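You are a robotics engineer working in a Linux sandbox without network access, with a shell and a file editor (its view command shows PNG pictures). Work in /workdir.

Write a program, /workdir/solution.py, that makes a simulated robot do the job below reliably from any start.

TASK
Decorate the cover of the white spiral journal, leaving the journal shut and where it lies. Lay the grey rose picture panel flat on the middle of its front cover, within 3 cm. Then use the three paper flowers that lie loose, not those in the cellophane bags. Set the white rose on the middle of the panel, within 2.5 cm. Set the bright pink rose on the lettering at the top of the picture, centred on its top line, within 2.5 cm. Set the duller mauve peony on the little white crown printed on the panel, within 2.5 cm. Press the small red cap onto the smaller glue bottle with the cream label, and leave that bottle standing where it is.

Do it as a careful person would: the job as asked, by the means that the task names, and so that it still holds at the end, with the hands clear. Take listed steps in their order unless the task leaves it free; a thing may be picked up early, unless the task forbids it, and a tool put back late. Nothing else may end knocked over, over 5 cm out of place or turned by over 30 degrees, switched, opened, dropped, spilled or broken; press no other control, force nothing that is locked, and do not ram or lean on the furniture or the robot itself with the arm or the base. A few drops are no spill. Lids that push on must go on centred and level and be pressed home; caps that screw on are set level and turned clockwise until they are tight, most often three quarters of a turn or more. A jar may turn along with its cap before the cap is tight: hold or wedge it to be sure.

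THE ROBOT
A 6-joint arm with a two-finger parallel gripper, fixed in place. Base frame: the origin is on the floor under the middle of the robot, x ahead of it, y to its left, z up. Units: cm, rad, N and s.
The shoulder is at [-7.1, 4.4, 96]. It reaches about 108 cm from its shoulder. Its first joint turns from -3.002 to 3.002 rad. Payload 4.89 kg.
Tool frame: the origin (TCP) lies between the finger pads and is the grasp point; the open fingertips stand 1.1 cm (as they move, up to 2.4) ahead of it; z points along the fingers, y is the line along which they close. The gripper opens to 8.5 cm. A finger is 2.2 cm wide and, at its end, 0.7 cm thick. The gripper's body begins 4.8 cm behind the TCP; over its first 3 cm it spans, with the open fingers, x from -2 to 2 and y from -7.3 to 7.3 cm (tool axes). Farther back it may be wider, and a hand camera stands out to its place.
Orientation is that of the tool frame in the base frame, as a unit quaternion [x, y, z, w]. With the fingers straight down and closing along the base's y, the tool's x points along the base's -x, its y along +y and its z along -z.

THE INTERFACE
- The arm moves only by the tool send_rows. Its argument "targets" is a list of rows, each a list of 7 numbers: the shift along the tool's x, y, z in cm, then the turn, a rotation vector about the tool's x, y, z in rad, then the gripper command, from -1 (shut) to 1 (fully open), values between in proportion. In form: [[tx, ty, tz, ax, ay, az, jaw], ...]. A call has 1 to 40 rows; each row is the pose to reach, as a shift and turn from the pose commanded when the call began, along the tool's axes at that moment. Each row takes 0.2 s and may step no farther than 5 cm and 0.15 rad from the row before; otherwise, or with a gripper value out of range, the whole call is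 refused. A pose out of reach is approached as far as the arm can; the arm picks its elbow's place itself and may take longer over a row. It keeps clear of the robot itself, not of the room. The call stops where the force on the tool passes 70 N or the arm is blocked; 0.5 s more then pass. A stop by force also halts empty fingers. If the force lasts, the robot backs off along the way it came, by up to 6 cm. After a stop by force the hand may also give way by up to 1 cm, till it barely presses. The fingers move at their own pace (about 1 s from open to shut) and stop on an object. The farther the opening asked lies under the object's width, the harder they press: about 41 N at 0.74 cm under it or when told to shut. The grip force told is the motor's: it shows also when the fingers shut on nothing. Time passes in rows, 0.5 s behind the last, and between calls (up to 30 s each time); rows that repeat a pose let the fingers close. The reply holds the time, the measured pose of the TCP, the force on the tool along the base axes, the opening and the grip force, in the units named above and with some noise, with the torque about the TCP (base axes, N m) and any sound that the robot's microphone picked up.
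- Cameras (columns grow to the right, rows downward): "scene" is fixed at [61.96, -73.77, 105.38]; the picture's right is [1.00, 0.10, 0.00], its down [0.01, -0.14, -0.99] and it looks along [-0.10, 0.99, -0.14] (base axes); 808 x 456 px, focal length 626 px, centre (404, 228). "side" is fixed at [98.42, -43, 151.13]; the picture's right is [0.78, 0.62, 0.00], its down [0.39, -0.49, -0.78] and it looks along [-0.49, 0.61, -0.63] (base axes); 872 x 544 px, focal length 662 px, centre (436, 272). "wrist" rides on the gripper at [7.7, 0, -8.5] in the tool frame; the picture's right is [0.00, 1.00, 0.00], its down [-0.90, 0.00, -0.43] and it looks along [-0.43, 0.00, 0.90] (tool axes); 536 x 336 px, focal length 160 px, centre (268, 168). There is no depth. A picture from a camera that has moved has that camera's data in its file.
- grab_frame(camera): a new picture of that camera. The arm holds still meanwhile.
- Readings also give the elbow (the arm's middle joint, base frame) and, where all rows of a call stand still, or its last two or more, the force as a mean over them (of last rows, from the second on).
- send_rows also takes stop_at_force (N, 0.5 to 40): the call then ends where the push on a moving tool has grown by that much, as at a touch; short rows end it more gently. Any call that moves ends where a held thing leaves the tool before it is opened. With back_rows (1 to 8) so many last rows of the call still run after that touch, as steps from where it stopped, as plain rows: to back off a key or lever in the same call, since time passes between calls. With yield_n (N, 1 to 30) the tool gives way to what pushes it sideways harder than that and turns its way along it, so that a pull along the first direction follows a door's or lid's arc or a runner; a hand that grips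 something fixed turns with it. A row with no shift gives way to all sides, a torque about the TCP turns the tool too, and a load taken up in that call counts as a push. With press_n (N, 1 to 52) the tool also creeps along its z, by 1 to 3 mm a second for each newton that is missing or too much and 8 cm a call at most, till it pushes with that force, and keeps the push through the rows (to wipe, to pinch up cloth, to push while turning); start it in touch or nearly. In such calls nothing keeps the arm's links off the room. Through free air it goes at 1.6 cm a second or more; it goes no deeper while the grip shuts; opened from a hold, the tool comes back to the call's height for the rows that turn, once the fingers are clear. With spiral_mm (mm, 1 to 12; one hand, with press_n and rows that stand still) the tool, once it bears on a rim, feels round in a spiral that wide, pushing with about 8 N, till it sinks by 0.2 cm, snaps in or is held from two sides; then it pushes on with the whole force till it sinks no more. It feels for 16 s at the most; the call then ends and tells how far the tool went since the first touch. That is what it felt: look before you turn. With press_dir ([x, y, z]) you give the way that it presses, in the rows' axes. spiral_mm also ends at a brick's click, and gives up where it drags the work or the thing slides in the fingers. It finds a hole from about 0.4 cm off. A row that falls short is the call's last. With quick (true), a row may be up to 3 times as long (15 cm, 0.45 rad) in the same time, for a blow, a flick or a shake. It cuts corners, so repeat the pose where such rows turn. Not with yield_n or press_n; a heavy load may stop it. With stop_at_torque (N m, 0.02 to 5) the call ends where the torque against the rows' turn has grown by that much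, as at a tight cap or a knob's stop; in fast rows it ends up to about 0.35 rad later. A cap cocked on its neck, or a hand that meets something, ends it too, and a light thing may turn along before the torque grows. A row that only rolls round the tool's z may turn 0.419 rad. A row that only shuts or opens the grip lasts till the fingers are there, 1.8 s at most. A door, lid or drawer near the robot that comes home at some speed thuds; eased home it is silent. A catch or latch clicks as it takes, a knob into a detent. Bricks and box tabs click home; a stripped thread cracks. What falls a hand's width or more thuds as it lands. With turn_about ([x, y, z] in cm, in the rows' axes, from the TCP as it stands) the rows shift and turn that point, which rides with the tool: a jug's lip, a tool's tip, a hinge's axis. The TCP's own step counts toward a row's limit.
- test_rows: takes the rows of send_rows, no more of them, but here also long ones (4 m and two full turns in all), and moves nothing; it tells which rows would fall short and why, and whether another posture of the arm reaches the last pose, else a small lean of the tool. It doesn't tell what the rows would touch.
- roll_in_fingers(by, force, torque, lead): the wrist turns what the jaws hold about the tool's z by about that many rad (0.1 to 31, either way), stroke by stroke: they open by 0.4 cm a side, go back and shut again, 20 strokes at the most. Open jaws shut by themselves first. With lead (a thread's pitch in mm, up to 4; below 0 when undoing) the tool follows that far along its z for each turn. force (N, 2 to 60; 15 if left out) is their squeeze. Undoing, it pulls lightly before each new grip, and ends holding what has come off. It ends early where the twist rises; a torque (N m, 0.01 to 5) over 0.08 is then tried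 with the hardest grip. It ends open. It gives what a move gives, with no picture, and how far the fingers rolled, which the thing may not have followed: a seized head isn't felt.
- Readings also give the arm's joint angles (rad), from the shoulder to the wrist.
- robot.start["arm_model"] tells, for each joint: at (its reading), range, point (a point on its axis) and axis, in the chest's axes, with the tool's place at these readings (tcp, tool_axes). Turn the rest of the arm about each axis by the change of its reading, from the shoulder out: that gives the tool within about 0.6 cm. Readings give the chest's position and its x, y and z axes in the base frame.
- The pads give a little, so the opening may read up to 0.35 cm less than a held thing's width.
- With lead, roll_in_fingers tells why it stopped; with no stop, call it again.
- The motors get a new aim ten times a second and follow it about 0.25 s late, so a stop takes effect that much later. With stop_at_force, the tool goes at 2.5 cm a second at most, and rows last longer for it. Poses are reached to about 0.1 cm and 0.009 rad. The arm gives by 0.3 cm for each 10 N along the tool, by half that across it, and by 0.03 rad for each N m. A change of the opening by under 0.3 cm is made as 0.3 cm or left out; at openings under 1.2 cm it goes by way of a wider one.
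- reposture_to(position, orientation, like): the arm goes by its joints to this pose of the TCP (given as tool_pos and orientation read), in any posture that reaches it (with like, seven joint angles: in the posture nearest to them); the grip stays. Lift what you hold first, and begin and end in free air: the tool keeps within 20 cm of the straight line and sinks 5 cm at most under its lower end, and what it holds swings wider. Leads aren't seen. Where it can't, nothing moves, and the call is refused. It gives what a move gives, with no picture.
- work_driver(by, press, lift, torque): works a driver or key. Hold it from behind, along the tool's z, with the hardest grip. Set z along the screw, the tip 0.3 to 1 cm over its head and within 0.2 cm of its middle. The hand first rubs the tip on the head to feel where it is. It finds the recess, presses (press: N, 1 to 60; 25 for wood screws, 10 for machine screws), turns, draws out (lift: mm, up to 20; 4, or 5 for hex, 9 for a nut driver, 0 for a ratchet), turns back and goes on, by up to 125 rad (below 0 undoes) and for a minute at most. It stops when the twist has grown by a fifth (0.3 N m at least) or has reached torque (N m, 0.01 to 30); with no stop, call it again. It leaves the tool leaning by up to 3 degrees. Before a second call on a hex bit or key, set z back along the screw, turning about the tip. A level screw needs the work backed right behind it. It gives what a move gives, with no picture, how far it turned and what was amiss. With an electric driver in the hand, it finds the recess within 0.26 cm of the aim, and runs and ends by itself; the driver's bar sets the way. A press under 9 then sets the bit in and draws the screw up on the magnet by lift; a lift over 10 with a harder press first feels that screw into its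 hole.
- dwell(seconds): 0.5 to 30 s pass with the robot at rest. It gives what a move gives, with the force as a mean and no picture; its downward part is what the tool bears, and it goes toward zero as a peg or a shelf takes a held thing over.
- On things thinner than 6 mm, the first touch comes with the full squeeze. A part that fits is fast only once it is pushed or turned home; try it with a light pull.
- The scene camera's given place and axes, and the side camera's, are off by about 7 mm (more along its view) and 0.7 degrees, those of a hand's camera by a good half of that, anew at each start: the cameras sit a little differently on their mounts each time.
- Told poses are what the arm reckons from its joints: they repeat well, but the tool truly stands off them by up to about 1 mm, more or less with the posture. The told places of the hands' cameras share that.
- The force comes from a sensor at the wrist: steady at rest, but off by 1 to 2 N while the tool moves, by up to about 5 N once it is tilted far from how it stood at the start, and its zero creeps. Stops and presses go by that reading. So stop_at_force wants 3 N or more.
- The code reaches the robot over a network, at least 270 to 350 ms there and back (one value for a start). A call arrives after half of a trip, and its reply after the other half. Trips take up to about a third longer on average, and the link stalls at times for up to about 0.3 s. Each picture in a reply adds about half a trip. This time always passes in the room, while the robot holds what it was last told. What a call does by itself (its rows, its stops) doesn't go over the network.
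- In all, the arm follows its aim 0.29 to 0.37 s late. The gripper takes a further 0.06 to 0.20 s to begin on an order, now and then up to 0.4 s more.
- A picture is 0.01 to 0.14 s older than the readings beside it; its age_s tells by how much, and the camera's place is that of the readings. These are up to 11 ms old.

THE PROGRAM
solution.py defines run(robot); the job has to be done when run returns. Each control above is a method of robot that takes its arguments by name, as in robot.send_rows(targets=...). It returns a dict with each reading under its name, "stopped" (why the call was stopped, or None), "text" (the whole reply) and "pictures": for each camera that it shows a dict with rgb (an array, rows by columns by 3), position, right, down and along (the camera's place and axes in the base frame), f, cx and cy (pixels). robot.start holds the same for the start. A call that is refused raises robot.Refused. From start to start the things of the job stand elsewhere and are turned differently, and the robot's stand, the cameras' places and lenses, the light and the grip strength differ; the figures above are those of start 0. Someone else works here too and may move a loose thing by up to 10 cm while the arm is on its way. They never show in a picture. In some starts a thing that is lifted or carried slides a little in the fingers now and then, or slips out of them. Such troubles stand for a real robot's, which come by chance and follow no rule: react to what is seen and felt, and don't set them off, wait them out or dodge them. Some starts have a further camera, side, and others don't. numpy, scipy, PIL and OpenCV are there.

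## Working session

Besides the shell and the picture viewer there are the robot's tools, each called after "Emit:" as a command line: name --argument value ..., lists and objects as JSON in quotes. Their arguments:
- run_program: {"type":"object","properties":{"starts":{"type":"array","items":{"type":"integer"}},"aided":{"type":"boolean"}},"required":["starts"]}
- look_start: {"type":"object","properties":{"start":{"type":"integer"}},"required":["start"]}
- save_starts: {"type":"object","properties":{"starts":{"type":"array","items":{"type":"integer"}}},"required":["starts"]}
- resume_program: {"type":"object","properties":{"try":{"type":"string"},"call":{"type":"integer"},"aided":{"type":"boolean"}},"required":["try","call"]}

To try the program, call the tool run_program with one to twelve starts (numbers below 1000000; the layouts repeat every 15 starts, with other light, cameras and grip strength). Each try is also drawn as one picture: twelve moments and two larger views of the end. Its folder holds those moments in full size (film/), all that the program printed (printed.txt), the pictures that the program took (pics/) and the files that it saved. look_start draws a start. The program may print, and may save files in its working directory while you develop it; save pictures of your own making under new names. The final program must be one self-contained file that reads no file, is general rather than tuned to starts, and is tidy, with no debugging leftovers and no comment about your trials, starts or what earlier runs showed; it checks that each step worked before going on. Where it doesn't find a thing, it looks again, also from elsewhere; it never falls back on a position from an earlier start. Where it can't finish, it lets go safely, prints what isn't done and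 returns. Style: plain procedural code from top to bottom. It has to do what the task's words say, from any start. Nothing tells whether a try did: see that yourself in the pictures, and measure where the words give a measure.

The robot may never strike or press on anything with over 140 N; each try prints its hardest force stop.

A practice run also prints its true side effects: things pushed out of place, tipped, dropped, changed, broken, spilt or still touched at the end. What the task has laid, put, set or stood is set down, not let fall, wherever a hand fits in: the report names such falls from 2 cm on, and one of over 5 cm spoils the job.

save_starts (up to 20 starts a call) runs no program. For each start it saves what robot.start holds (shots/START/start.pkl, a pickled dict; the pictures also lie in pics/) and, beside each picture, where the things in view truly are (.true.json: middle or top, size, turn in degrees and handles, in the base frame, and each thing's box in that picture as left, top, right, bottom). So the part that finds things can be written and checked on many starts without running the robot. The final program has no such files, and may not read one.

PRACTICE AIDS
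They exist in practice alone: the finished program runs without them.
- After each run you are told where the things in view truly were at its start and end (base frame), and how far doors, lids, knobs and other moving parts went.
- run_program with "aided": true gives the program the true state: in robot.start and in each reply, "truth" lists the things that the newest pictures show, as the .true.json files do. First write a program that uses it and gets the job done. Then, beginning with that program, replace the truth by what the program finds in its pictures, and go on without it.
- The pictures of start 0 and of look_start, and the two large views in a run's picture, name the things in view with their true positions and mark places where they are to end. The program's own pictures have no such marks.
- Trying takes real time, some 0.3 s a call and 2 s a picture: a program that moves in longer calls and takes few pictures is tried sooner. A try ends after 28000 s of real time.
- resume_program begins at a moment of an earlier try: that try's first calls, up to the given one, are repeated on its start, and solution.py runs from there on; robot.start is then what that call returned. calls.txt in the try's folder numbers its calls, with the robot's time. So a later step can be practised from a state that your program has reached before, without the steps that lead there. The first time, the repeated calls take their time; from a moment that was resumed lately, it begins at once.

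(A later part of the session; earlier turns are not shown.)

Emit:
run_program --starts '[2,3,4,5,7,8,9,12,13,14]' --aided true

```text
start 2: the program ran to its end; ended at 31 s after 19 calls; force stops 0; side effects: none; picture: runs/015_start2/film.png
truly, at the start (base frame, cm): rose picture panel middle [28.0, 51.2, 75.1], turned -90.0 degrees; front of the white journal top [91.0, 21.2, 77.0], turned -90.0 degrees; full-blown white paper rose middle [77.9, 37.5, 76.0], turned -90.0 degrees; full-blown pink paper rose middle [78.7, 40.8, 76.0], turned -90.0 degrees; back of the picture panel, along its top edge top [33.4, 51.2, 75.0], turned 90.0 degrees; paper peony middle [54.1, 40.5, 76.0], turned -90.0 degrees; lower right corner of the picture panel top [24.4, 48.4, 75.1], turned -90.0 degrees; paper glue bottle middle [30.9, -14.9, 80.6], turned -172.0 degrees; white card offcut middle [52.5, 58.0, 75.0], its own corners [[52.2, 63.0, 75.0], [51.5, 53.1, 75.0], [52.9, 53.0, 75.0], [53.6, 62.9, 75.0]], 100% lying open
truly, at the end (base frame, cm): rose picture panel middle [28.0, 51.2, 75.1], turned -90.0 degrees; front of the white journal top [91.0, 21.2, 77.0], turned -90.0 degrees; full-blown white paper rose middle [77.9, 37.5, 76.0], turned -90.0 degrees; full-blown pink paper rose middle [78.7, 40.8, 76.0], turned -90.0 degrees; back of the picture panel, along its top edge top [33.4, 51.2, 75.0], turned 90.0 degrees; paper peony middle [54.1, 40.5, 76.0], turned -90.0 degrees; lower right corner of the picture panel top [24.4, 48.4, 75.1], turned -90.0 degrees; paper glue bottle middle [30.9, -14.9, 80.6], turned -172.0 degrees; white journal cover middle [91.0, 22.0, 76.9], turned to -0.0 degrees (shut 0.0, open 180.0);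 first chipboard page of the white journal middle [91.0, 22.2, 76.7], turned to -0.0 degrees (shut 0.0, open 180.0); second chipboard page of the white journal middle [91.0, 22.2, 76.5], turned to -0.0 degrees (shut 0.0, open 180.0); third chipboard page of the white journal middle [91.0, 22.2, 76.3], turned to -0.0 degrees (shut 0.0, open 180.0); fourth chipboard page of the white journal middle [91.0, 22.2, 76.2], turned to -0.0 degrees (shut 0.0, open 180.0); fifth chipboard page of the white journal middle [91.0, 22.2, 76.0], turned to -0.0 degrees (shut 0.0, open 180.0); sixth chipboard page of the white journal middle [91.0, 22.2, 75.8], turned to -0.0 degrees (shut 0.0, open 180.0); seventh chipboard page of the white journal middle [91.0, 22.2, 75.7], turned to -0.0 degrees (shut 0.0, open 180.0)
truly, parts that move: brown journal cover turns from 0 (shut) to 180 (open) degrees: -0 at the start, -0 to -0 on the way, -0 at the end; first chipboard page of the brown journal turns from 0 (shut) to 180 (open) degrees: -0 at the start, -0 to -0 on the way, -0 at the end; second chipboard page of the brown journal turns from 0 (shut) to 180 (open) degrees: -0 at the start, -0 to -0 on the way, -0 at the end; third chipboard page of the brown journal turns from 0 (shut) to 180 (open) degrees: -0 at the start, -0 to -0 on the way, -0 at the end; fourth chipboard page of the brown journal turns from 0 (shut) to 180 (open) degrees: -0 at the start, -0 to -0 on the way, -0 at the end; fifth chipboard page of the brown journal turns from 0 (shut) to 180 (open) degrees: -0 at the start, -0 to -0 on the way, -0 at the end; white journal cover turns from 0 (shut) to 180 (open) degrees: -0 at the start, -0 to -0 on the way, -0 at the end; first chipboard page of the white journal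 turns from 0 (shut) to 180 (open) degrees: -0 at the start, -0 to -0 on the way, -0 at the end

start 3: the program ran to its end; ended at 28 s after 19 calls; force stops 0; side effects: none; picture: runs/015_start3/film.png
truly, at the start (base frame, cm): rose picture panel middle [44.3, 57.8, 75.1], turned -90.0 degrees; front of the white journal top [96.0, 26.2, 77.0], turned -90.0 degrees; full-blown white paper rose middle [82.9, 42.5, 76.0], turned -90.0 degrees; full-blown pink paper rose middle [83.7, 45.8, 76.0], turned -90.0 degrees; back of the picture panel, along its top edge top [49.7, 57.8, 75.0], turned 90.0 degrees; paper peony middle [68.7, 44.0, 76.0], turned -90.0 degrees; lower right corner of the picture panel top [40.7, 55.0, 75.1], turned -90.0 degrees; paper glue bottle middle [33.7, 17.9, 80.6], turned -131.0 degrees; red nozzle cap middle [49.0, 0.0, 76.4], turned -90.0 degrees; ivory paper rosebud middle [70.6, 2.4, 75.7], turned -12.0 degrees; small pale pink paper rose middle [71.6, -0.1, 75.9], turned 89.0 degrees; small pale pink paper rose middle [72.8, 2.8, 75.9], turned -120.0 degrees; small pale pink paper rose middle [74.6, 3.8, 76.4], turned 119.0 degrees; pale pink paper rosebud middle [73.9, 0.8, 75.8], turned 155.0 degrees; small pale pink paper rose middle [75.0, -1.2, 75.9], turned 96.0 degrees; medium pale pink paper rose middle [76.0, 1.6, 76.0], turned -117.0 degrees
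truly, at the end (base frame, cm): rose picture panel middle [44.3, 57.8, 75.1], turned -90.0 degrees; front of the white journal top [96.0, 26.2, 77.0], turned -90.0 degrees; full-blown white paper rose middle [82.9, 42.5, 76.0], turned -90.0 degrees; full-blown pink paper rose middle [83.7, 45.8, 76.0], turned -90.0 degrees; back of the picture panel, along its top edge top [49.7, 57.8, 75.0], turned 90.0 degrees; paper peony middle [68.7, 44.0, 76.0], turned -90.0 degrees; lower right corner of the picture panel top [40.7, 55.0, 75.1], turned -90.0 degrees; paper glue bottle middle [33.7, 17.9, 80.6], turned -131.0 degrees; white journal cover middle [96.0, 27.0, 76.9], turned to -0.0 degrees (shut 0.0, open 180.0); first chipboard page of the white journal middle [96.0, 27.2, 76.7], turned to -0.0 degrees (shut 0.0, open 180.0); second chipboard page of the white journal middle [96.0, 27.2, 76.5], turned to -0.0 degrees (shut 0.0, open 180.0); third chipboard page of the white journal middle [96.0, 27.2, 76.3], turned to -0.0 degrees (shut 0.0, open 180.0); fourth chipboard page of the white journal middle [96.0, 27.2, 76.2], turned to -0.0 degrees (shut 0.0, open 180.0); fifth chipboard page of the white journal middle [96.0, 27.2, 76.0], turned to -0.0 degrees (shut 0.0, open 180.0); sixth chipboard page of the white journal middle [96.0, 27.2, 75.8], turned to -0.0 degrees (shut 0.0, open 180.0); seventh chipboard page of the white journal middle [96.0, 27.2, 75.7], turned to -0.0 degrees (shut 0.0, open 180.0)
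truly, parts that move: brown journal cover turns from 0 (shut) to 180 (open) degrees: -0 at the start, -0 to -0 on the way, -0 at the end; first chipboard page of the brown journal turns from 0 (shut) to 180 (open) degrees: -0 at the start, -0 to -0 on the way, -0 at the end; second chipboard page of the brown journal turns from 0 (shut) to 180 (open) degrees: -0 at the start, -0 to -0 on the way, -0 at the end; third chipboard page of the brown journal turns from 0 (shut) to 180 (open) degrees: -0 at the start, -0 to -0 on the way, -0 at the end; fourth chipboard page of the brown journal turns from 0 (shut) to 180 (open) degrees: -0 at the start, -0 to -0 on the way, -0 at the end; fifth chipboard page of the brown journal turns from 0 (shut) to 180 (open) degrees: -0 at the start, -0 to -0 on the way, -0 at the end; white journal cover turns from 0 (shut) to 180 (open) degrees: -0 at the start, -0 to -0 on the way, -0 at the end; first chipboard page of the white journal turns from 0 (shut) to 180 (open) degrees: -0 at the start, -0 to -0 on the way, -0 at the end

start 4: the program ran to its end; ended at 30 s after 19 calls; force stops 0; side effects: none; picture: runs/015_start4/film.png
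truly, at the start (base frame, cm): rose picture panel middle [44.6, 53.1, 75.1], turned -90.0 degrees; front of the white journal top [96.0, 21.2, 77.0], turned -90.0 degrees; full-blown white paper rose middle [82.9, 37.5, 76.0], turned -90.0 degrees; full-blown pink paper rose middle [83.7, 40.8, 76.0], turned -90.0 degrees; back of the picture panel, along its top edge top [50.0, 53.1, 75.0], turned 90.0 degrees; paper peony middle [72.9, 37.6, 76.0], turned -90.0 degrees; lower right corner of the picture panel top [41.0, 50.3, 75.1], turned -90.0 degrees; paper glue bottle middle [52.8, 13.9, 80.6], turned 124.0 degrees; red nozzle cap middle [49.0, -5.0, 76.4], turned -90.0 degrees; card sheet middle [70.9, 21.1, 75.2], its own corners [[56.7, 31.8, 75.2], [57.2, 9.8, 75.2], [85.2, 10.4, 75.2], [84.6, 32.4, 75.2]], 100% lying open; ivory paper rosebud middle [70.6, -2.6, 75.7], turned -12.0 degrees; small pale pink paper rose middle [72.8, -2.2, 75.9], turned -120.0 degrees; small pale pink paper rose middle [74.6, -1.2, 76.4], turned 119.0 degrees; small pale pink paper rose middle [71.6, -5.1, 75.9], turned 89.0 degrees; small ivory paper rose middle [76.3, -0.4, 75.8], turned 30.0 degrees; pale pink paper rosebud middle [73.9, -4.2, 75.8], turned 155.0 degrees
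truly, at the end (base frame, cm): rose picture panel middle [44.6, 53.1, 75.1], turned -90.0 degrees; front of the white journal top [96.0, 21.2, 77.0], turned -90.0 degrees; full-blown white paper rose middle [82.9, 37.5, 76.0], turned -90.0 degrees; full-blown pink paper rose middle [83.7, 40.8, 76.0], turned -90.0 degrees; back of the picture panel, along its top edge top [50.0, 53.1, 75.0], turned 90.0 degrees; paper peony middle [72.9, 37.6, 76.0], turned -90.0 degrees; lower right corner of the picture panel top [41.0, 50.3, 75.1], turned -90.0 degrees; paper glue bottle middle [52.8, 13.9, 80.6], turned 124.0 degrees; white journal cover middle [96.0, 22.0, 76.9], turned to -0.0 degrees (shut 0.0, open 180.0); first chipboard page of the white journal middle [96.0, 22.2, 76.7], turned to -0.0 degrees (shut 0.0, open 180.0); second chipboard page of the white journal middle [96.0, 22.2, 76.5], turned to -0.0 degrees (shut 0.0, open 180.0); third chipboard page of the white journal middle [96.0, 22.2, 76.3], turned to -0.0 degrees (shut 0.0, open 180.0); fourth chipboard page of the white journal middle [96.0, 22.2, 76.2], turned to -0.0 degrees (shut 0.0, open 180.0); fifth chipboard page of the white journal middle [96.0, 22.2, 76.0], turned to -0.0 degrees (shut 0.0, open 180.0); sixth chipboard page of the white journal middle [96.0, 22.2, 75.8], turned to -0.0 degrees (shut 0.0, open 180.0); seventh chipboard page of the white journal middle [96.0, 22.2, 75.7], turned to -0.0 degrees (shut 0.0, open 180.0)
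truly, parts that move: brown journal cover turns from 0 (shut) to 180 (open) degrees: -0 at the start, -0 to -0 on the way, -0 at the end; first chipboard page of the brown journal turns from 0 (shut) to 180 (open) degrees: -0 at the start, -0 to -0 on the way, -0 at the end; second chipboard page of the brown journal turns from 0 (shut) to 180 (open) degrees: -0 at the start, -0 to -0 on the way, -0 at the end; third chipboard page of the brown journal turns from 0 (shut) to 180 (open) degrees: -0 at the start, -0 to -0 on the way, -0 at the end; fourth chipboard page of the brown journal turns from 0 (shut) to 180 (open) degrees: -0 at the start, -0 to -0 on the way, -0 at the end; fifth chipboard page of the brown journal turns from 0 (shut) to 180 (open) degrees: -0 at the start, -0 to -0 on the way, -0 at the end; white journal cover turns from 0 (shut) to 180 (open) degrees: -0 at the start, -0 to -0 on the way, -0 at the end; first chipboard page of the white journal turns from 0 (shut) to 180 (open) degrees: -0 at the start, -0 to -0 on the way, -0 at the end

start 5: the program ran to its end; ended at 29 s after 19 calls; force stops 0; side effects: none; picture: runs/015_start5/film.png
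truly, at the start (base frame, cm): rose picture panel middle [37.9, 53.4, 75.1], turned -90.0 degrees; front of the white journal top [91.0, 21.2, 77.0], turned -90.0 degrees; full-blown white paper rose middle [77.9, 37.5, 76.0], turned -90.0 degrees; full-blown pink paper rose middle [78.7, 40.8, 76.0], turned -90.0 degrees; back of the picture panel, along its top edge top [43.3, 53.4, 75.0], turned 90.0 degrees; paper peony middle [62.3, 39.9, 76.0], turned -90.0 degrees; lower right corner of the picture panel top [34.3, 50.6, 75.1], turned -90.0 degrees; paper glue bottle middle [47.9, 2.6, 80.6], turned 63.0 degrees; tacky glue bottle middle [67.0, -28.0, 81.5], turned 85.0 degrees; lamp shade middle [89.2, -21.5, 106.4], turned to 0.0 degrees (shut -35.0, open 20.0); red nozzle cap middle [44.0, -5.0, 76.4], turned -90.0 degrees; small pale pink paper rose middle [66.6, -5.1, 75.9], turned 89.0 degrees; ivory paper rosebud middle [65.6, -2.6, 75.7], turned -12.0 degrees; small pale pink paper rose middle [70.0, -6.2, 75.9], turned 96.0 degrees; small pale pink paper rose middle [67.8, -2.2, 75.9], turned -120.0 degrees; small pale pink paper rose middle [69.6, -1.2, 76.4], turned 119.0 degrees
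truly, at the end (base frame, cm): rose picture panel middle [37.9, 53.4, 75.1], turned -90.0 degrees; front of the white journal top [91.0, 21.2, 77.0], turned -90.0 degrees; full-blown white paper rose middle [77.9, 37.5, 76.0], turned -90.0 degrees; full-blown pink paper rose middle [78.7, 40.8, 76.0], turned -90.0 degrees; back of the picture panel, along its top edge top [43.3, 53.4, 75.0], turned 90.0 degrees; paper peony middle [62.3, 39.9, 76.0], turned -90.0 degrees; lower right corner of the picture panel top [34.3, 50.6, 75.1], turned -90.0 degrees; paper glue bottle middle [47.9, 2.6, 80.6], turned 63.0 degrees; white journal cover middle [91.0, 22.0, 76.9], turned to -0.0 degrees (shut 0.0, open 180.0); first chipboard page of the white journal middle [91.0, 22.2, 76.7], turned to -0.0 degrees (shut 0.0, open 180.0); second chipboard page of the white journal middle [91.0, 22.2, 76.5], turned to -0.0 degrees (shut 0.0, open 180.0); third chipboard page of the white journal middle [91.0, 22.2, 76.3], turned to -0.0 degrees (shut 0.0, open 180.0); fourth chipboard page of the white journal middle [91.0, 22.2, 76.2], turned to -0.0 degrees (shut 0.0, open 180.0); fifth chipboard page of the white journal middle [91.0, 22.3, 76.0], turned to -0.0 degrees (shut 0.0, open 180.0); sixth chipboard page of the white journal middle [91.0, 22.2, 75.8], turned to -0.0 degrees (shut 0.0, open 180.0); seventh chipboard page of the white journal middle [91.0, 22.2, 75.7], turned to -0.0 degrees (shut 0.0, open 180.0)
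truly, parts that move: lamp shade turns from -35 (shut) to 20 (open) degrees: 0 at the start, 0 to 0 on the way, 0 at the end; brown journal cover turns from 0 (shut) to 180 (open) degrees: -0 at the start, -0 to -0 on the way, -0 at the end; first chipboard page of the brown journal turns from 0 (shut) to 180 (open) degrees: -0 at the start, -0 to -0 on the way, -0 at the end; second chipboard page of the brown journal turns from 0 (shut) to 180 (open) degrees: -0 at the start, -0 to -0 on the way, -0 at the end; third chipboard page of the brown journal turns from 0 (shut) to 180 (open) degrees: -0 at the start, -0 to -0 on the way, -0 at the end; fourth chipboard page of the brown journal turns from 0 (shut) to 180 (open) degrees: -0 at the start, -0 to -0 on the way, -0 at the end; fifth chipboard page of the brown journal turns from 0 (shut) to 180 (open) degrees: -0 at the start, -0 to -0 on the way, -0 at the end; white journal cover turns from 0 (shut) to 180 (open) degrees: -0 at the start, -0 to -0 on the way, -0 at the end

start 7: the program ran to its end; ended at 29 s after 19 calls; force stops 0; side effects: none; picture: runs/015_start7/film.png
truly, at the start (base frame, cm): rose picture panel middle [40.1, 54.9, 75.1], turned -90.0 degrees; front of the white journal top [96.0, 21.2, 77.0], turned -90.0 degrees; full-blown white paper rose middle [82.9, 37.5, 76.0], turned -90.0 degrees; full-blown pink paper rose middle [83.7, 40.8, 76.0], turned -90.0 degrees; back of the picture panel, along its top edge top [45.5, 54.9, 75.0], turned 90.0 degrees; paper peony middle [92.4, 37.4, 76.0], turned -90.0 degrees; lower right corner of the picture panel top [36.5, 52.1, 75.1], turned -90.0 degrees; paper glue bottle middle [31.0, 13.0, 80.6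], turned -178.0 degrees; card sheet middle [70.9, 21.1, 75.2], its own corners [[56.7, 31.8, 75.2], [57.2, 9.8, 75.2], [85.2, 10.4, 75.2], [84.6, 32.4, 75.2]], 100% lying open; white card offcut middle [57.5, 58.0, 75.0], its own corners [[57.2, 63.0, 75.0], [56.5, 53.0, 75.0], [57.9, 53.0, 75.0], [58.6, 62.9, 75.0]], 100% lying open
truly, at the end (base frame, cm): rose picture panel middle [40.1, 54.9, 75.1], turned -90.0 degrees; front of the white journal top [96.0, 21.2, 77.0], turned -90.0 degrees; full-blown white paper rose middle [82.9, 37.5, 76.0], turned -90.0 degrees; full-blown pink paper rose middle [83.7, 40.8, 76.0], turned -90.0 degrees; back of the picture panel, along its top edge top [45.5, 54.9, 75.0], turned 90.0 degrees; paper peony middle [92.4, 37.4, 76.0], turned -90.0 degrees; lower right corner of the picture panel top [36.5, 52.1, 75.1], turned -90.0 degrees; paper glue bottle middle [31.0, 13.0, 80.6], turned -178.0 degrees; white journal cover middle [96.0, 22.0, 76.9], turned to -0.0 degrees (shut 0.0, open 180.0); first chipboard page of the white journal middle [96.0, 22.2, 76.7], turned to -0.0 degrees (shut 0.0, open 180.0); second chipboard page of the white journal middle [96.0, 22.2, 76.5], turned to -0.0 degrees (shut 0.0, open 180.0); third chipboard page of the white journal middle [96.0, 22.2, 76.3], turned to -0.0 degrees (shut 0.0, open 180.0); fourth chipboard page of the white journal middle [96.0, 22.2, 76.2], turned to -0.0 degrees (shut 0.0, open 180.0); fifth chipboard page of the white journal middle [96.0, 22.2, 76.0], turned to -0.0 degrees (shut 0.0, open 180.0); sixth chipboard page of the white journal middle [96.0, 22.2, 75.8], turned to -0.0 degrees (shut 0.0, open 180.0); seventh chipboard page of the white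 journal middle [96.0, 22.2, 75.7], turned to -0.0 degrees (shut 0.0, open 180.0)
truly, parts that move: brown journal cover turns from 0 (shut) to 180 (open) degrees: -0 at the start, -0 to -0 on the way, -0 at the end; first chipboard page of the brown journal turns from 0 (shut) to 180 (open) degrees: -0 at the start, -0 to -0 on the way, -0 at the end; second chipboard page of the brown journal turns from 0 (shut) to 180 (open) degrees: -0 at the start, -0 to -0 on the way, -0 at the end; third chipboard page of the brown journal turns from 0 (shut) to 180 (open) degrees: -0 at the start, -0 to -0 on the way, -0 at the end; fourth chipboard page of the brown journal turns from 0 (shut) to 180 (open) degrees: -0 at the start, -0 to -0 on the way, -0 at the end; fifth chipboard page of the brown journal turns from 0 (shut) to 180 (open) degrees: -0 at the start, -0 to -0 on the way, -0 at the end; white journal cover turns from 0 (shut) to 180 (open) degrees: -0 at the start, -0 to -0 on the way, -0 at the end; first chipboard page of the white journal turns from 0 (shut) to 180 (open) degrees: -0 at the start, -0 to -0 on the way, -0 at the end

start 8: the program ran to its end; ended at 31 s after 19 calls; force stops 0; side effects: none; picture: runs/015_start8/film.png
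truly, at the start (base frame, cm): rose picture panel middle [38.4, 49.5, 75.1], turned -90.0 degrees; front of the white journal top [96.0, 16.2, 77.0], turned -90.0 degrees; full-blown white paper rose middle [82.9, 32.5, 76.0], turned -90.0 degrees; full-blown pink paper rose middle [83.7, 35.8, 76.0], turned -90.0 degrees; back of the picture panel, along its top edge top [43.8, 49.5, 75.0], turned 90.0 degrees; paper peony middle [66.9, 35.1, 76.0], turned -90.0 degrees; lower right corner of the picture panel top [34.8, 46.7, 75.1], turned -90.0 degrees; paper glue bottle middle [41.9, 9.1, 80.6], turned 149.0 degrees; white card offcut middle [57.5, 53.0, 75.0], its own corners [[57.2, 58.0, 75.0], [56.5, 48.0, 75.0], [57.9, 48.0, 75.0], [58.6, 57.9, 75.0]], 100% lying open; black card offcut middle [61.5, 52.0, 75.0], its own corners [[59.5, 57.1, 75.0], [61.8, 46.5, 75.0], [63.5, 46.9, 75.0], [61.3, 57.5, 75.0]], 100% lying open
truly, at the end (base frame, cm): rose picture panel middle [38.4, 49.5, 75.1], turned -90.0 degrees; front of the white journal top [96.0, 16.2, 77.0], turned -90.0 degrees; full-blown white paper rose middle [82.9, 32.5, 76.0], turned -90.0 degrees; full-blown pink paper rose middle [83.7, 35.8, 76.0], turned -90.0 degrees; back of the picture panel, along its top edge top [43.8, 49.5, 75.0], turned 90.0 degrees; paper peony middle [66.9, 35.1, 76.0], turned -90.0 degrees; lower right corner of the picture panel top [34.8, 46.7, 75.1], turned -90.0 degrees; paper glue bottle middle [41.9, 9.1, 80.6], turned 149.0 degrees; white journal cover middle [96.0, 17.0, 76.9], turned to -0.0 degrees (shut 0.0, open 180.0); first chipboard page of the white journal middle [96.0, 17.2, 76.7], turned to -0.0 degrees (shut 0.0, open 180.0); second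 chipboard page of the white journal middle [96.0, 17.2, 76.5], turned to -0.0 degrees (shut 0.0, open 180.0); third chipboard page of the white journal middle [96.0, 17.2, 76.3], turned to -0.0 degrees (shut 0.0, open 180.0); fourth chipboard page of the white journal middle [96.0, 17.2, 76.2], turned to -0.0 degrees (shut 0.0, open 180.0); fifth chipboard page of the white journal middle [96.0, 17.2, 76.0], turned to -0.0 degrees (shut 0.0, open 180.0); sixth chipboard page of the white journal middle [96.0, 17.2, 75.8], turned to -0.0 degrees (shut 0.0, open 180.0); seventh chipboard page of the white journal middle [96.0, 17.2, 75.7], turned to -0.0 degrees (shut 0.0, open 180.0)
truly, parts that move: brown journal cover turns from 0 (shut) to 180 (open) degrees: -0 at the start, -0 to -0 on the way, -0 at the end; fourth chipboard page of the brown journal turns from 0 (shut) to 180 (open) degrees: -0 at the start, -0 to -0 on the way, -0 at the end; first chipboard page of the brown journal turns from 0 (shut) to 180 (open) degrees: -0 at the start, -0 to -0 on the way, -0 at the end; second chipboard page of the brown journal turns from 0 (shut) to 180 (open) degrees: -0 at the start, -0 to -0 on the way, -0 at the end; third chipboard page of the brown journal turns from 0 (shut) to 180 (open) degrees: -0 at the start, -0 to -0 on the way, -0 at the end; fifth chipboard page of the brown journal turns from 0 (shut) to 180 (open) degrees: -0 at the start, -0 to -0 on the way, -0 at the end; white journal cover turns from 0 (shut) to 180 (open) degrees: -0 at the start, -0 to -0 on the way, -0 at the end; first chipboard page of the white journal turns from 0 (shut) to 180 (open) degrees: -0 at the start, -0 to -0 on the way, -0 at the end

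start 9: the program ran to its end; ended at 28 s after 19 calls; force stops 0; side effects: none; picture: runs/015_start9/film.png
truly, at the start (base frame, cm): rose picture panel middle [39.7, 52.6, 75.1], turned -90.0 degrees; front of the white journal top [96.0, 21.2, 77.0], turned -90.0 degrees; full-blown white paper rose middle [84.0, 35.3, 76.0], turned 47.0 degrees; full-blown pink paper rose middle [83.7, 40.8, 76.0], turned -90.0 degrees; back of the picture panel, along its top edge top [45.1, 52.6, 75.0], turned 90.0 degrees; paper peony middle [65.0, 40.5, 76.0], turned -90.0 degrees; lower right corner of the picture panel top [36.1, 49.8, 75.1], turned -90.0 degrees; paper glue bottle middle [43.7, -5.8, 80.6], turned -21.0 degrees; white card offcut middle [57.5, 58.0, 75.0], its own corners [[57.2, 63.0, 75.0], [56.5, 53.0, 75.0], [57.9, 53.0, 75.0], [58.6, 62.9, 75.0]], 100% lying open; black card offcut middle [61.5, 57.0, 75.0], its own corners [[59.5, 62.1, 75.0], [61.8, 51.5, 75.0], [63.5, 51.9, 75.0], [61.3, 62.5, 75.0]], 100% lying open; card sheet middle [70.9, 21.1, 75.2], its own corners [[56.7, 31.8, 75.2], [57.2, 9.8, 75.2], [85.2, 10.4, 75.2], [84.6, 32.4, 75.2]], 100% lying open
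truly, at the end (base frame, cm): rose picture panel middle [39.7, 52.6, 75.1], turned -90.0 degrees; front of the white journal top [96.0, 21.2, 77.0], turned -90.0 degrees; full-blown white paper rose middle [84.0, 35.3, 76.0], turned 47.0 degrees; full-blown pink paper rose middle [83.7, 40.8, 76.0], turned -90.0 degrees; back of the picture panel, along its top edge top [45.1, 52.6, 75.0], turned 90.0 degrees; paper peony middle [65.0, 40.5, 76.0], turned -90.0 degrees; lower right corner of the picture panel top [36.1, 49.8, 75.1], turned -90.0 degrees; paper glue bottle middle [43.7, -5.8, 80.6], turned -21.0 degrees; white journal cover middle [96.0, 22.0, 76.9], turned to -0.0 degrees (shut 0.0, open 180.0); first chipboard page of the white journal middle [96.0, 22.2, 76.7], turned to -0.0 degrees (shut 0.0, open 180.0); second chipboard page of the white journal middle [96.0, 22.2, 76.5], turned to -0.0 degrees (shut 0.0, open 180.0); third chipboard page of the white journal middle [96.0, 22.2, 76.3], turned to -0.0 degrees (shut 0.0, open 180.0); fourth chipboard page of the white journal middle [96.0, 22.2, 76.2], turned to -0.0 degrees (shut 0.0, open 180.0); fifth chipboard page of the white journal middle [96.0, 22.2, 76.0], turned to -0.0 degrees (shut 0.0, open 180.0); sixth chipboard page of the white journal middle [96.0, 22.2, 75.8], turned to -0.0 degrees (shut 0.0, open 180.0); seventh chipboard page of the white journal middle [96.0, 22.2, 75.7], turned to -0.0 degrees (shut 0.0, open 180.0)
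truly, parts that move: brown journal cover turns from 0 (shut) to 180 (open) degrees: -0 at the start, -0 to -0 on the way, -0 at the end; first chipboard page of the brown journal turns from 0 (shut) to 180 (open) degrees: -0 at the start, -0 to -0 on the way, -0 at the end; second chipboard page of the brown journal turns from 0 (shut) to 180 (open) degrees: -0 at the start, -0 to -0 on the way, -0 at the end; third chipboard page of the brown journal turns from 0 (shut) to 180 (open) degrees: -0 at the start, -0 to -0 on the way, -0 at the end; fourth chipboard page of the brown journal turns from 0 (shut) to 180 (open) degrees: -0 at the start, -0 to -0 on the way, -0 at the end; fifth chipboard page of the brown journal turns from 0 (shut) to 180 (open) degrees: -0 at the start, -0 to -0 on the way, -0 at the end; white journal cover turns from 0 (shut) to 180 (open) degrees: -0 at the start, -0 to -0 on the way, -0 at the end; first chipboard page of the white journal turns from 0 (shut) to 180 (open) degrees: -0 at the start, -0 to -0 on the way, -0 at the end

start 12: the program ran to its end; ended at 30 s after 19 calls; force stops 0; side effects: none; picture: runs/015_start12/film.png
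truly, at the start (base frame, cm): rose picture panel middle [41.7, 53.0, 75.1], turned -90.0 degrees; front of the white journal top [91.0, 21.2, 77.0], turned -90.0 degrees; full-blown white paper rose middle [77.9, 37.5, 76.0], turned -90.0 degrees; full-blown pink paper rose middle [78.7, 40.8, 76.0], turned -90.0 degrees; back of the picture panel, along its top edge top [47.1, 53.0, 75.0], turned 90.0 degrees; paper peony middle [69.9, 38.3, 76.0], turned -90.0 degrees; lower right corner of the picture panel top [38.1, 50.2, 75.1], turned -90.0 degrees; paper glue bottle middle [36.9, 24.2, 80.6], turned -21.0 degrees; ivory paper rosebud middle [65.6, -2.6, 75.7], turned -12.0 degrees; red nozzle cap middle [44.0, -5.0, 76.4], turned -90.0 degrees; small pale pink paper rose middle [67.8, -2.2, 75.9], turned -120.0 degrees; small pale pink paper rose middle [66.6, -5.1, 75.9], turned 89.0 degrees; small pale pink paper rose middle [69.6, -1.2, 76.4], turned 119.0 degrees; pale pink paper rosebud middle [68.9, -4.2, 75.8], turned 155.0 degrees; small ivory paper rose middle [71.3, -0.4, 75.8], turned 30.0 degrees; medium pale pink paper rose middle [71.0, -3.4, 76.0], turned -117.0 degrees
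truly, at the end (base frame, cm): rose picture panel middle [41.7, 53.0, 75.1], turned -90.0 degrees; front of the white journal top [91.0, 21.2, 77.0], turned -90.0 degrees; full-blown white paper rose middle [77.9, 37.5, 76.0], turned -90.0 degrees; full-blown pink paper rose middle [78.7, 40.8, 76.0], turned -90.0 degrees; back of the picture panel, along its top edge top [47.1, 53.0, 75.0], turned 90.0 degrees; paper peony middle [69.9, 38.3, 76.0], turned -90.0 degrees; lower right corner of the picture panel top [38.1, 50.2, 75.1], turned -90.0 degrees; paper glue bottle middle [36.9, 24.2, 80.6], turned -21.0 degrees; white journal cover middle [91.0, 22.0, 76.9], turned to -0.0 degrees (shut 0.0, open 180.0); second chipboard page of the white journal middle [91.0, 22.2, 76.5], turned to -0.0 degrees (shut 0.0, open 180.0); third chipboard page of the white journal middle [91.0, 22.2, 76.3], turned to -0.0 degrees (shut 0.0, open 180.0); fourth chipboard page of the white journal middle [91.0, 22.2, 76.2], turned to -0.0 degrees (shut 0.0, open 180.0); fifth chipboard page of the white journal middle [91.0, 22.3, 76.0], turned to -0.0 degrees (shut 0.0, open 180.0); sixth chipboard page of the white journal middle [91.0, 22.2, 75.8], turned to -0.0 degrees (shut 0.0, open 180.0); seventh chipboard page of the white journal middle [91.0, 22.2, 75.7], turned to -0.0 degrees (shut 0.0, open 180.0); eighth chipboard page of the white journal middle [91.0, 22.3, 75.5], turned to -0.0 degrees (shut 0.0, open 180.0)
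truly, parts that move: brown journal cover turns from 0 (shut) to 180 (open) degrees: -0 at the start, -0 to -0 on the way, -0 at the end; first chipboard page of the brown journal turns from 0 (shut) to 180 (open) degrees: -0 at the start, -0 to -0 on the way, -0 at the end; second chipboard page of the brown journal turns from 0 (shut) to 180 (open) degrees: -0 at the start, -0 to -0 on the way, -0 at the end; third chipboard page of the brown journal turns from 0 (shut) to 180 (open) degrees: -0 at the start, -0 to -0 on the way, -0 at the end; fourth chipboard page of the brown journal turns from 0 (shut) to 180 (open) degrees: -0 at the start, -0 to -0 on the way, -0 at the end; fifth chipboard page of the brown journal turns from 0 (shut) to 180 (open) degrees: -0 at the start, -0 to -0 on the way, -0 at the end; white journal cover turns from 0 (shut) to 180 (open) degrees: -0 at the start, -0 to -0 on the way, -0 at the end; first chipboard page of the white journal turns from 0 (shut) to 180 (open) degrees: -0 at the start, -0 to -0 on the way, -0 at the end

start 13: the program ran to its end; ended at 32 s after 19 calls; force stops 0; side effects: none; picture: runs/015_start13/film.png
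truly, at the start (base frame, cm): rose picture panel middle [37.3, 51.5, 75.1], turned -90.0 degrees; front of the white journal top [91.0, 21.2, 77.0], turned -90.0 degrees; full-blown white paper rose middle [79.8, 35.4, 76.0], turned 67.0 degrees; full-blown pink paper rose middle [78.7, 40.8, 76.0], turned -90.0 degrees; back of the picture panel, along its top edge top [42.7, 51.5, 75.0], turned 90.0 degrees; paper peony middle [59.9, 37.0, 76.0], turned -90.0 degrees; lower right corner of the picture panel top [33.7, 48.7, 75.1], turned -90.0 degrees; paper glue bottle middle [44.9, 9.2, 80.6], turned 44.0 degrees; ivory paper rosebud middle [65.6, -2.6, 75.7], turned -12.0 degrees; small pale pink paper rose middle [69.6, -1.2, 76.4], turned 119.0 degrees; small pale pink paper rose middle [67.8, -2.2, 75.9], turned -120.0 degrees; small pale pink paper rose middle [66.6, -5.1, 75.9], turned 89.0 degrees; small ivory paper rose middle [71.3, -0.4, 75.8], turned 30.0 degrees; pale pink paper rosebud middle [68.9, -4.2, 75.8], turned 155.0 degrees; medium pale pink paper rose middle [71.0, -3.4, 76.0], turned -117.0 degrees; red nozzle cap middle [44.0, -5.0, 76.4], turned -90.0 degrees
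truly, at the end (base frame, cm): rose picture panel middle [37.3, 51.5, 75.1], turned -90.0 degrees; front of the white journal top [91.0, 21.2, 77.0], turned -90.0 degrees; full-blown white paper rose middle [79.8, 35.4, 76.0], turned 67.0 degrees; full-blown pink paper rose middle [78.7, 40.8, 76.0], turned -90.0 degrees; back of the picture panel, along its top edge top [42.7, 51.5, 75.0], turned 90.0 degrees; paper peony middle [59.9, 37.0, 76.0], turned -90.0 degrees; lower right corner of the picture panel top [33.7, 48.7, 75.1], turned -90.0 degrees; paper glue bottle middle [44.9, 9.2, 80.6], turned 44.0 degrees; white journal cover middle [91.0, 22.0, 76.9], turned to -0.0 degrees (shut 0.0, open 180.0); first chipboard page of the white journal middle [91.0, 22.2, 76.7], turned to -0.0 degrees (shut 0.0, open 180.0); second chipboard page of the white journal middle [91.0, 22.2, 76.5], turned to -0.0 degrees (shut 0.0, open 180.0); third chipboard page of the white journal middle [91.0, 22.2, 76.3], turned to -0.0 degrees (shut 0.0, open 180.0); fourth chipboard page of the white journal middle [91.0, 22.2, 76.2], turned to -0.0 degrees (shut 0.0, open 180.0); fifth chipboard page of the white journal middle [91.0, 22.2, 76.0], turned to -0.0 degrees (shut 0.0, open 180.0); sixth chipboard page of the white journal middle [91.0, 22.2, 75.8], turned to -0.0 degrees (shut 0.0, open 180.0); seventh chipboard page of the white journal middle [91.0, 22.2, 75.7], turned to -0.0 degrees (shut 0.0, open 180.0)
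truly, parts that move: brown journal cover turns from 0 (shut) to 180 (open) degrees: -0 at the start, -0 to -0 on the way, -0 at the end; first chipboard page of the brown journal turns from 0 (shut) to 180 (open) degrees: -0 at the start, -0 to -0 on the way, -0 at the end; second chipboard page of the brown journal turns from 0 (shut) to 180 (open) degrees: -0 at the start, -0 to -0 on the way, -0 at the end; third chipboard page of the brown journal turns from 0 (shut) to 180 (open) degrees: -0 at the start, -0 to -0 on the way, -0 at the end; fourth chipboard page of the brown journal turns from 0 (shut) to 180 (open) degrees: -0 at the start, -0 to -0 on the way, -0 at the end; fifth chipboard page of the brown journal turns from 0 (shut) to 180 (open) degrees: -0 at the start, -0 to -0 on the way, -0 at the end; white journal cover turns from 0 (shut) to 180 (open) degrees: -0 at the start, -0 to -0 on the way, -0 at the end; first chipboard page of the white journal turns from 0 (shut) to 180 (open) degrees: -0 at the start, -0 to -0 on the way, -0 at the end

start 14: the program ran to its end; ended at 29 s after 19 calls; force stops 0; side effects: none; picture: runs/015_start14/film.png
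truly, at the start (base frame, cm): rose picture panel middle [38.9, 59.9, 75.1], turned -90.0 degrees; front of the white journal top [96.0, 26.2, 77.0], turned -90.0 degrees; full-blown white paper rose middle [82.9, 42.5, 76.0], turned -90.0 degrees; full-blown pink paper rose middle [83.7, 45.8, 76.0], turned -90.0 degrees; back of the picture panel, along its top edge top [44.3, 59.9, 75.0], turned 90.0 degrees; paper peony middle [67.1, 44.8, 76.0], turned -90.0 degrees; lower right corner of the picture panel top [35.3, 57.1, 75.1], turned -90.0 degrees; paper glue bottle middle [40.9, 17.5, 80.6], turned 85.0 degrees; white card offcut middle [57.5, 63.0, 75.0], its own corners [[57.2, 68.0, 75.0], [56.5, 58.0, 75.0], [57.9, 58.0, 75.0], [58.6, 67.9, 75.0]], 100% lying open; black card offcut middle [61.5, 62.0, 75.0], its own corners [[59.5, 67.1, 75.0], [61.8, 56.5, 75.0], [63.5, 56.9, 75.0], [61.3, 67.5, 75.0]], 100% lying open
truly, at the end (base frame, cm): rose picture panel middle [38.9, 59.9, 75.1], turned -90.0 degrees; front of the white journal top [96.0, 26.2, 77.0], turned -90.0 degrees; full-blown white paper rose middle [82.9, 42.5, 76.0], turned -90.0 degrees; full-blown pink paper rose middle [83.7, 45.8, 76.0], turned -90.0 degrees; back of the picture panel, along its top edge top [44.3, 59.9, 75.0], turned 90.0 degrees; paper peony middle [67.1, 44.8, 76.0], turned -90.0 degrees; lower right corner of the picture panel top [35.3, 57.1, 75.1], turned -90.0 degrees; paper glue bottle middle [40.9, 17.5, 80.6], turned 85.0 degrees; white journal cover middle [96.0, 27.0, 76.9], turned to -0.0 degrees (shut 0.0, open 180.0); first chipboard page of the white journal middle [96.0, 27.2, 76.7], turned to -0.0 degrees (shut 0.0, open 180.0); second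 chipboard page of the white journal middle [96.0, 27.2, 76.5], turned to -0.0 degrees (shut 0.0, open 180.0); third chipboard page of the white journal middle [96.0, 27.2, 76.3], turned to -0.0 degrees (shut 0.0, open 180.0); fourth chipboard page of the white journal middle [96.0, 27.2, 76.2], turned to -0.0 degrees (shut 0.0, open 180.0); fifth chipboard page of the white journal middle [96.0, 27.2, 76.0], turned to -0.0 degrees (shut 0.0, open 180.0); sixth chipboard page of the white journal middle [96.0, 27.2, 75.8], turned to -0.0 degrees (shut 0.0, open 180.0); seventh chipboard page of the white journal middle [96.0, 27.2, 75.7], turned to -0.0 degrees (shut 0.0, open 180.0)
truly, parts that move: brown journal cover turns from 0 (shut) to 180 (open) degrees: -0 at the start, -0 to -0 on the way, -0 at the end; first chipboard page of the brown journal turns from 0 (shut) to 180 (open) degrees: -0 at the start, -0 to -0 on the way, -0 at the end; second chipboard page of the brown journal turns from 0 (shut) to 180 (open) degrees: -0 at the start, -0 to -0 on the way, -0 at the end; third chipboard page of the brown journal turns from 0 (shut) to 180 (open) degrees: -0 at the start, -0 to -0 on the way, -0 at the end; fourth chipboard page of the brown journal turns from 0 (shut) to 180 (open) degrees: -0 at the start, -0 to -0 on the way, -0 at the end; fifth chipboard page of the brown journal turns from 0 (shut) to 180 (open) degrees: -0 at the start, -0 to -0 on the way, -0 at the end; white journal cover turns from 0 (shut) to 180 (open) degrees: -0 at the start, -0 to -0 on the way, -0 at the end; first chipboard page of the white journal turns from 0 (shut) to 180 (open) degrees: -0 at the start, -0 to -0 on the way, -0 at the end
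```

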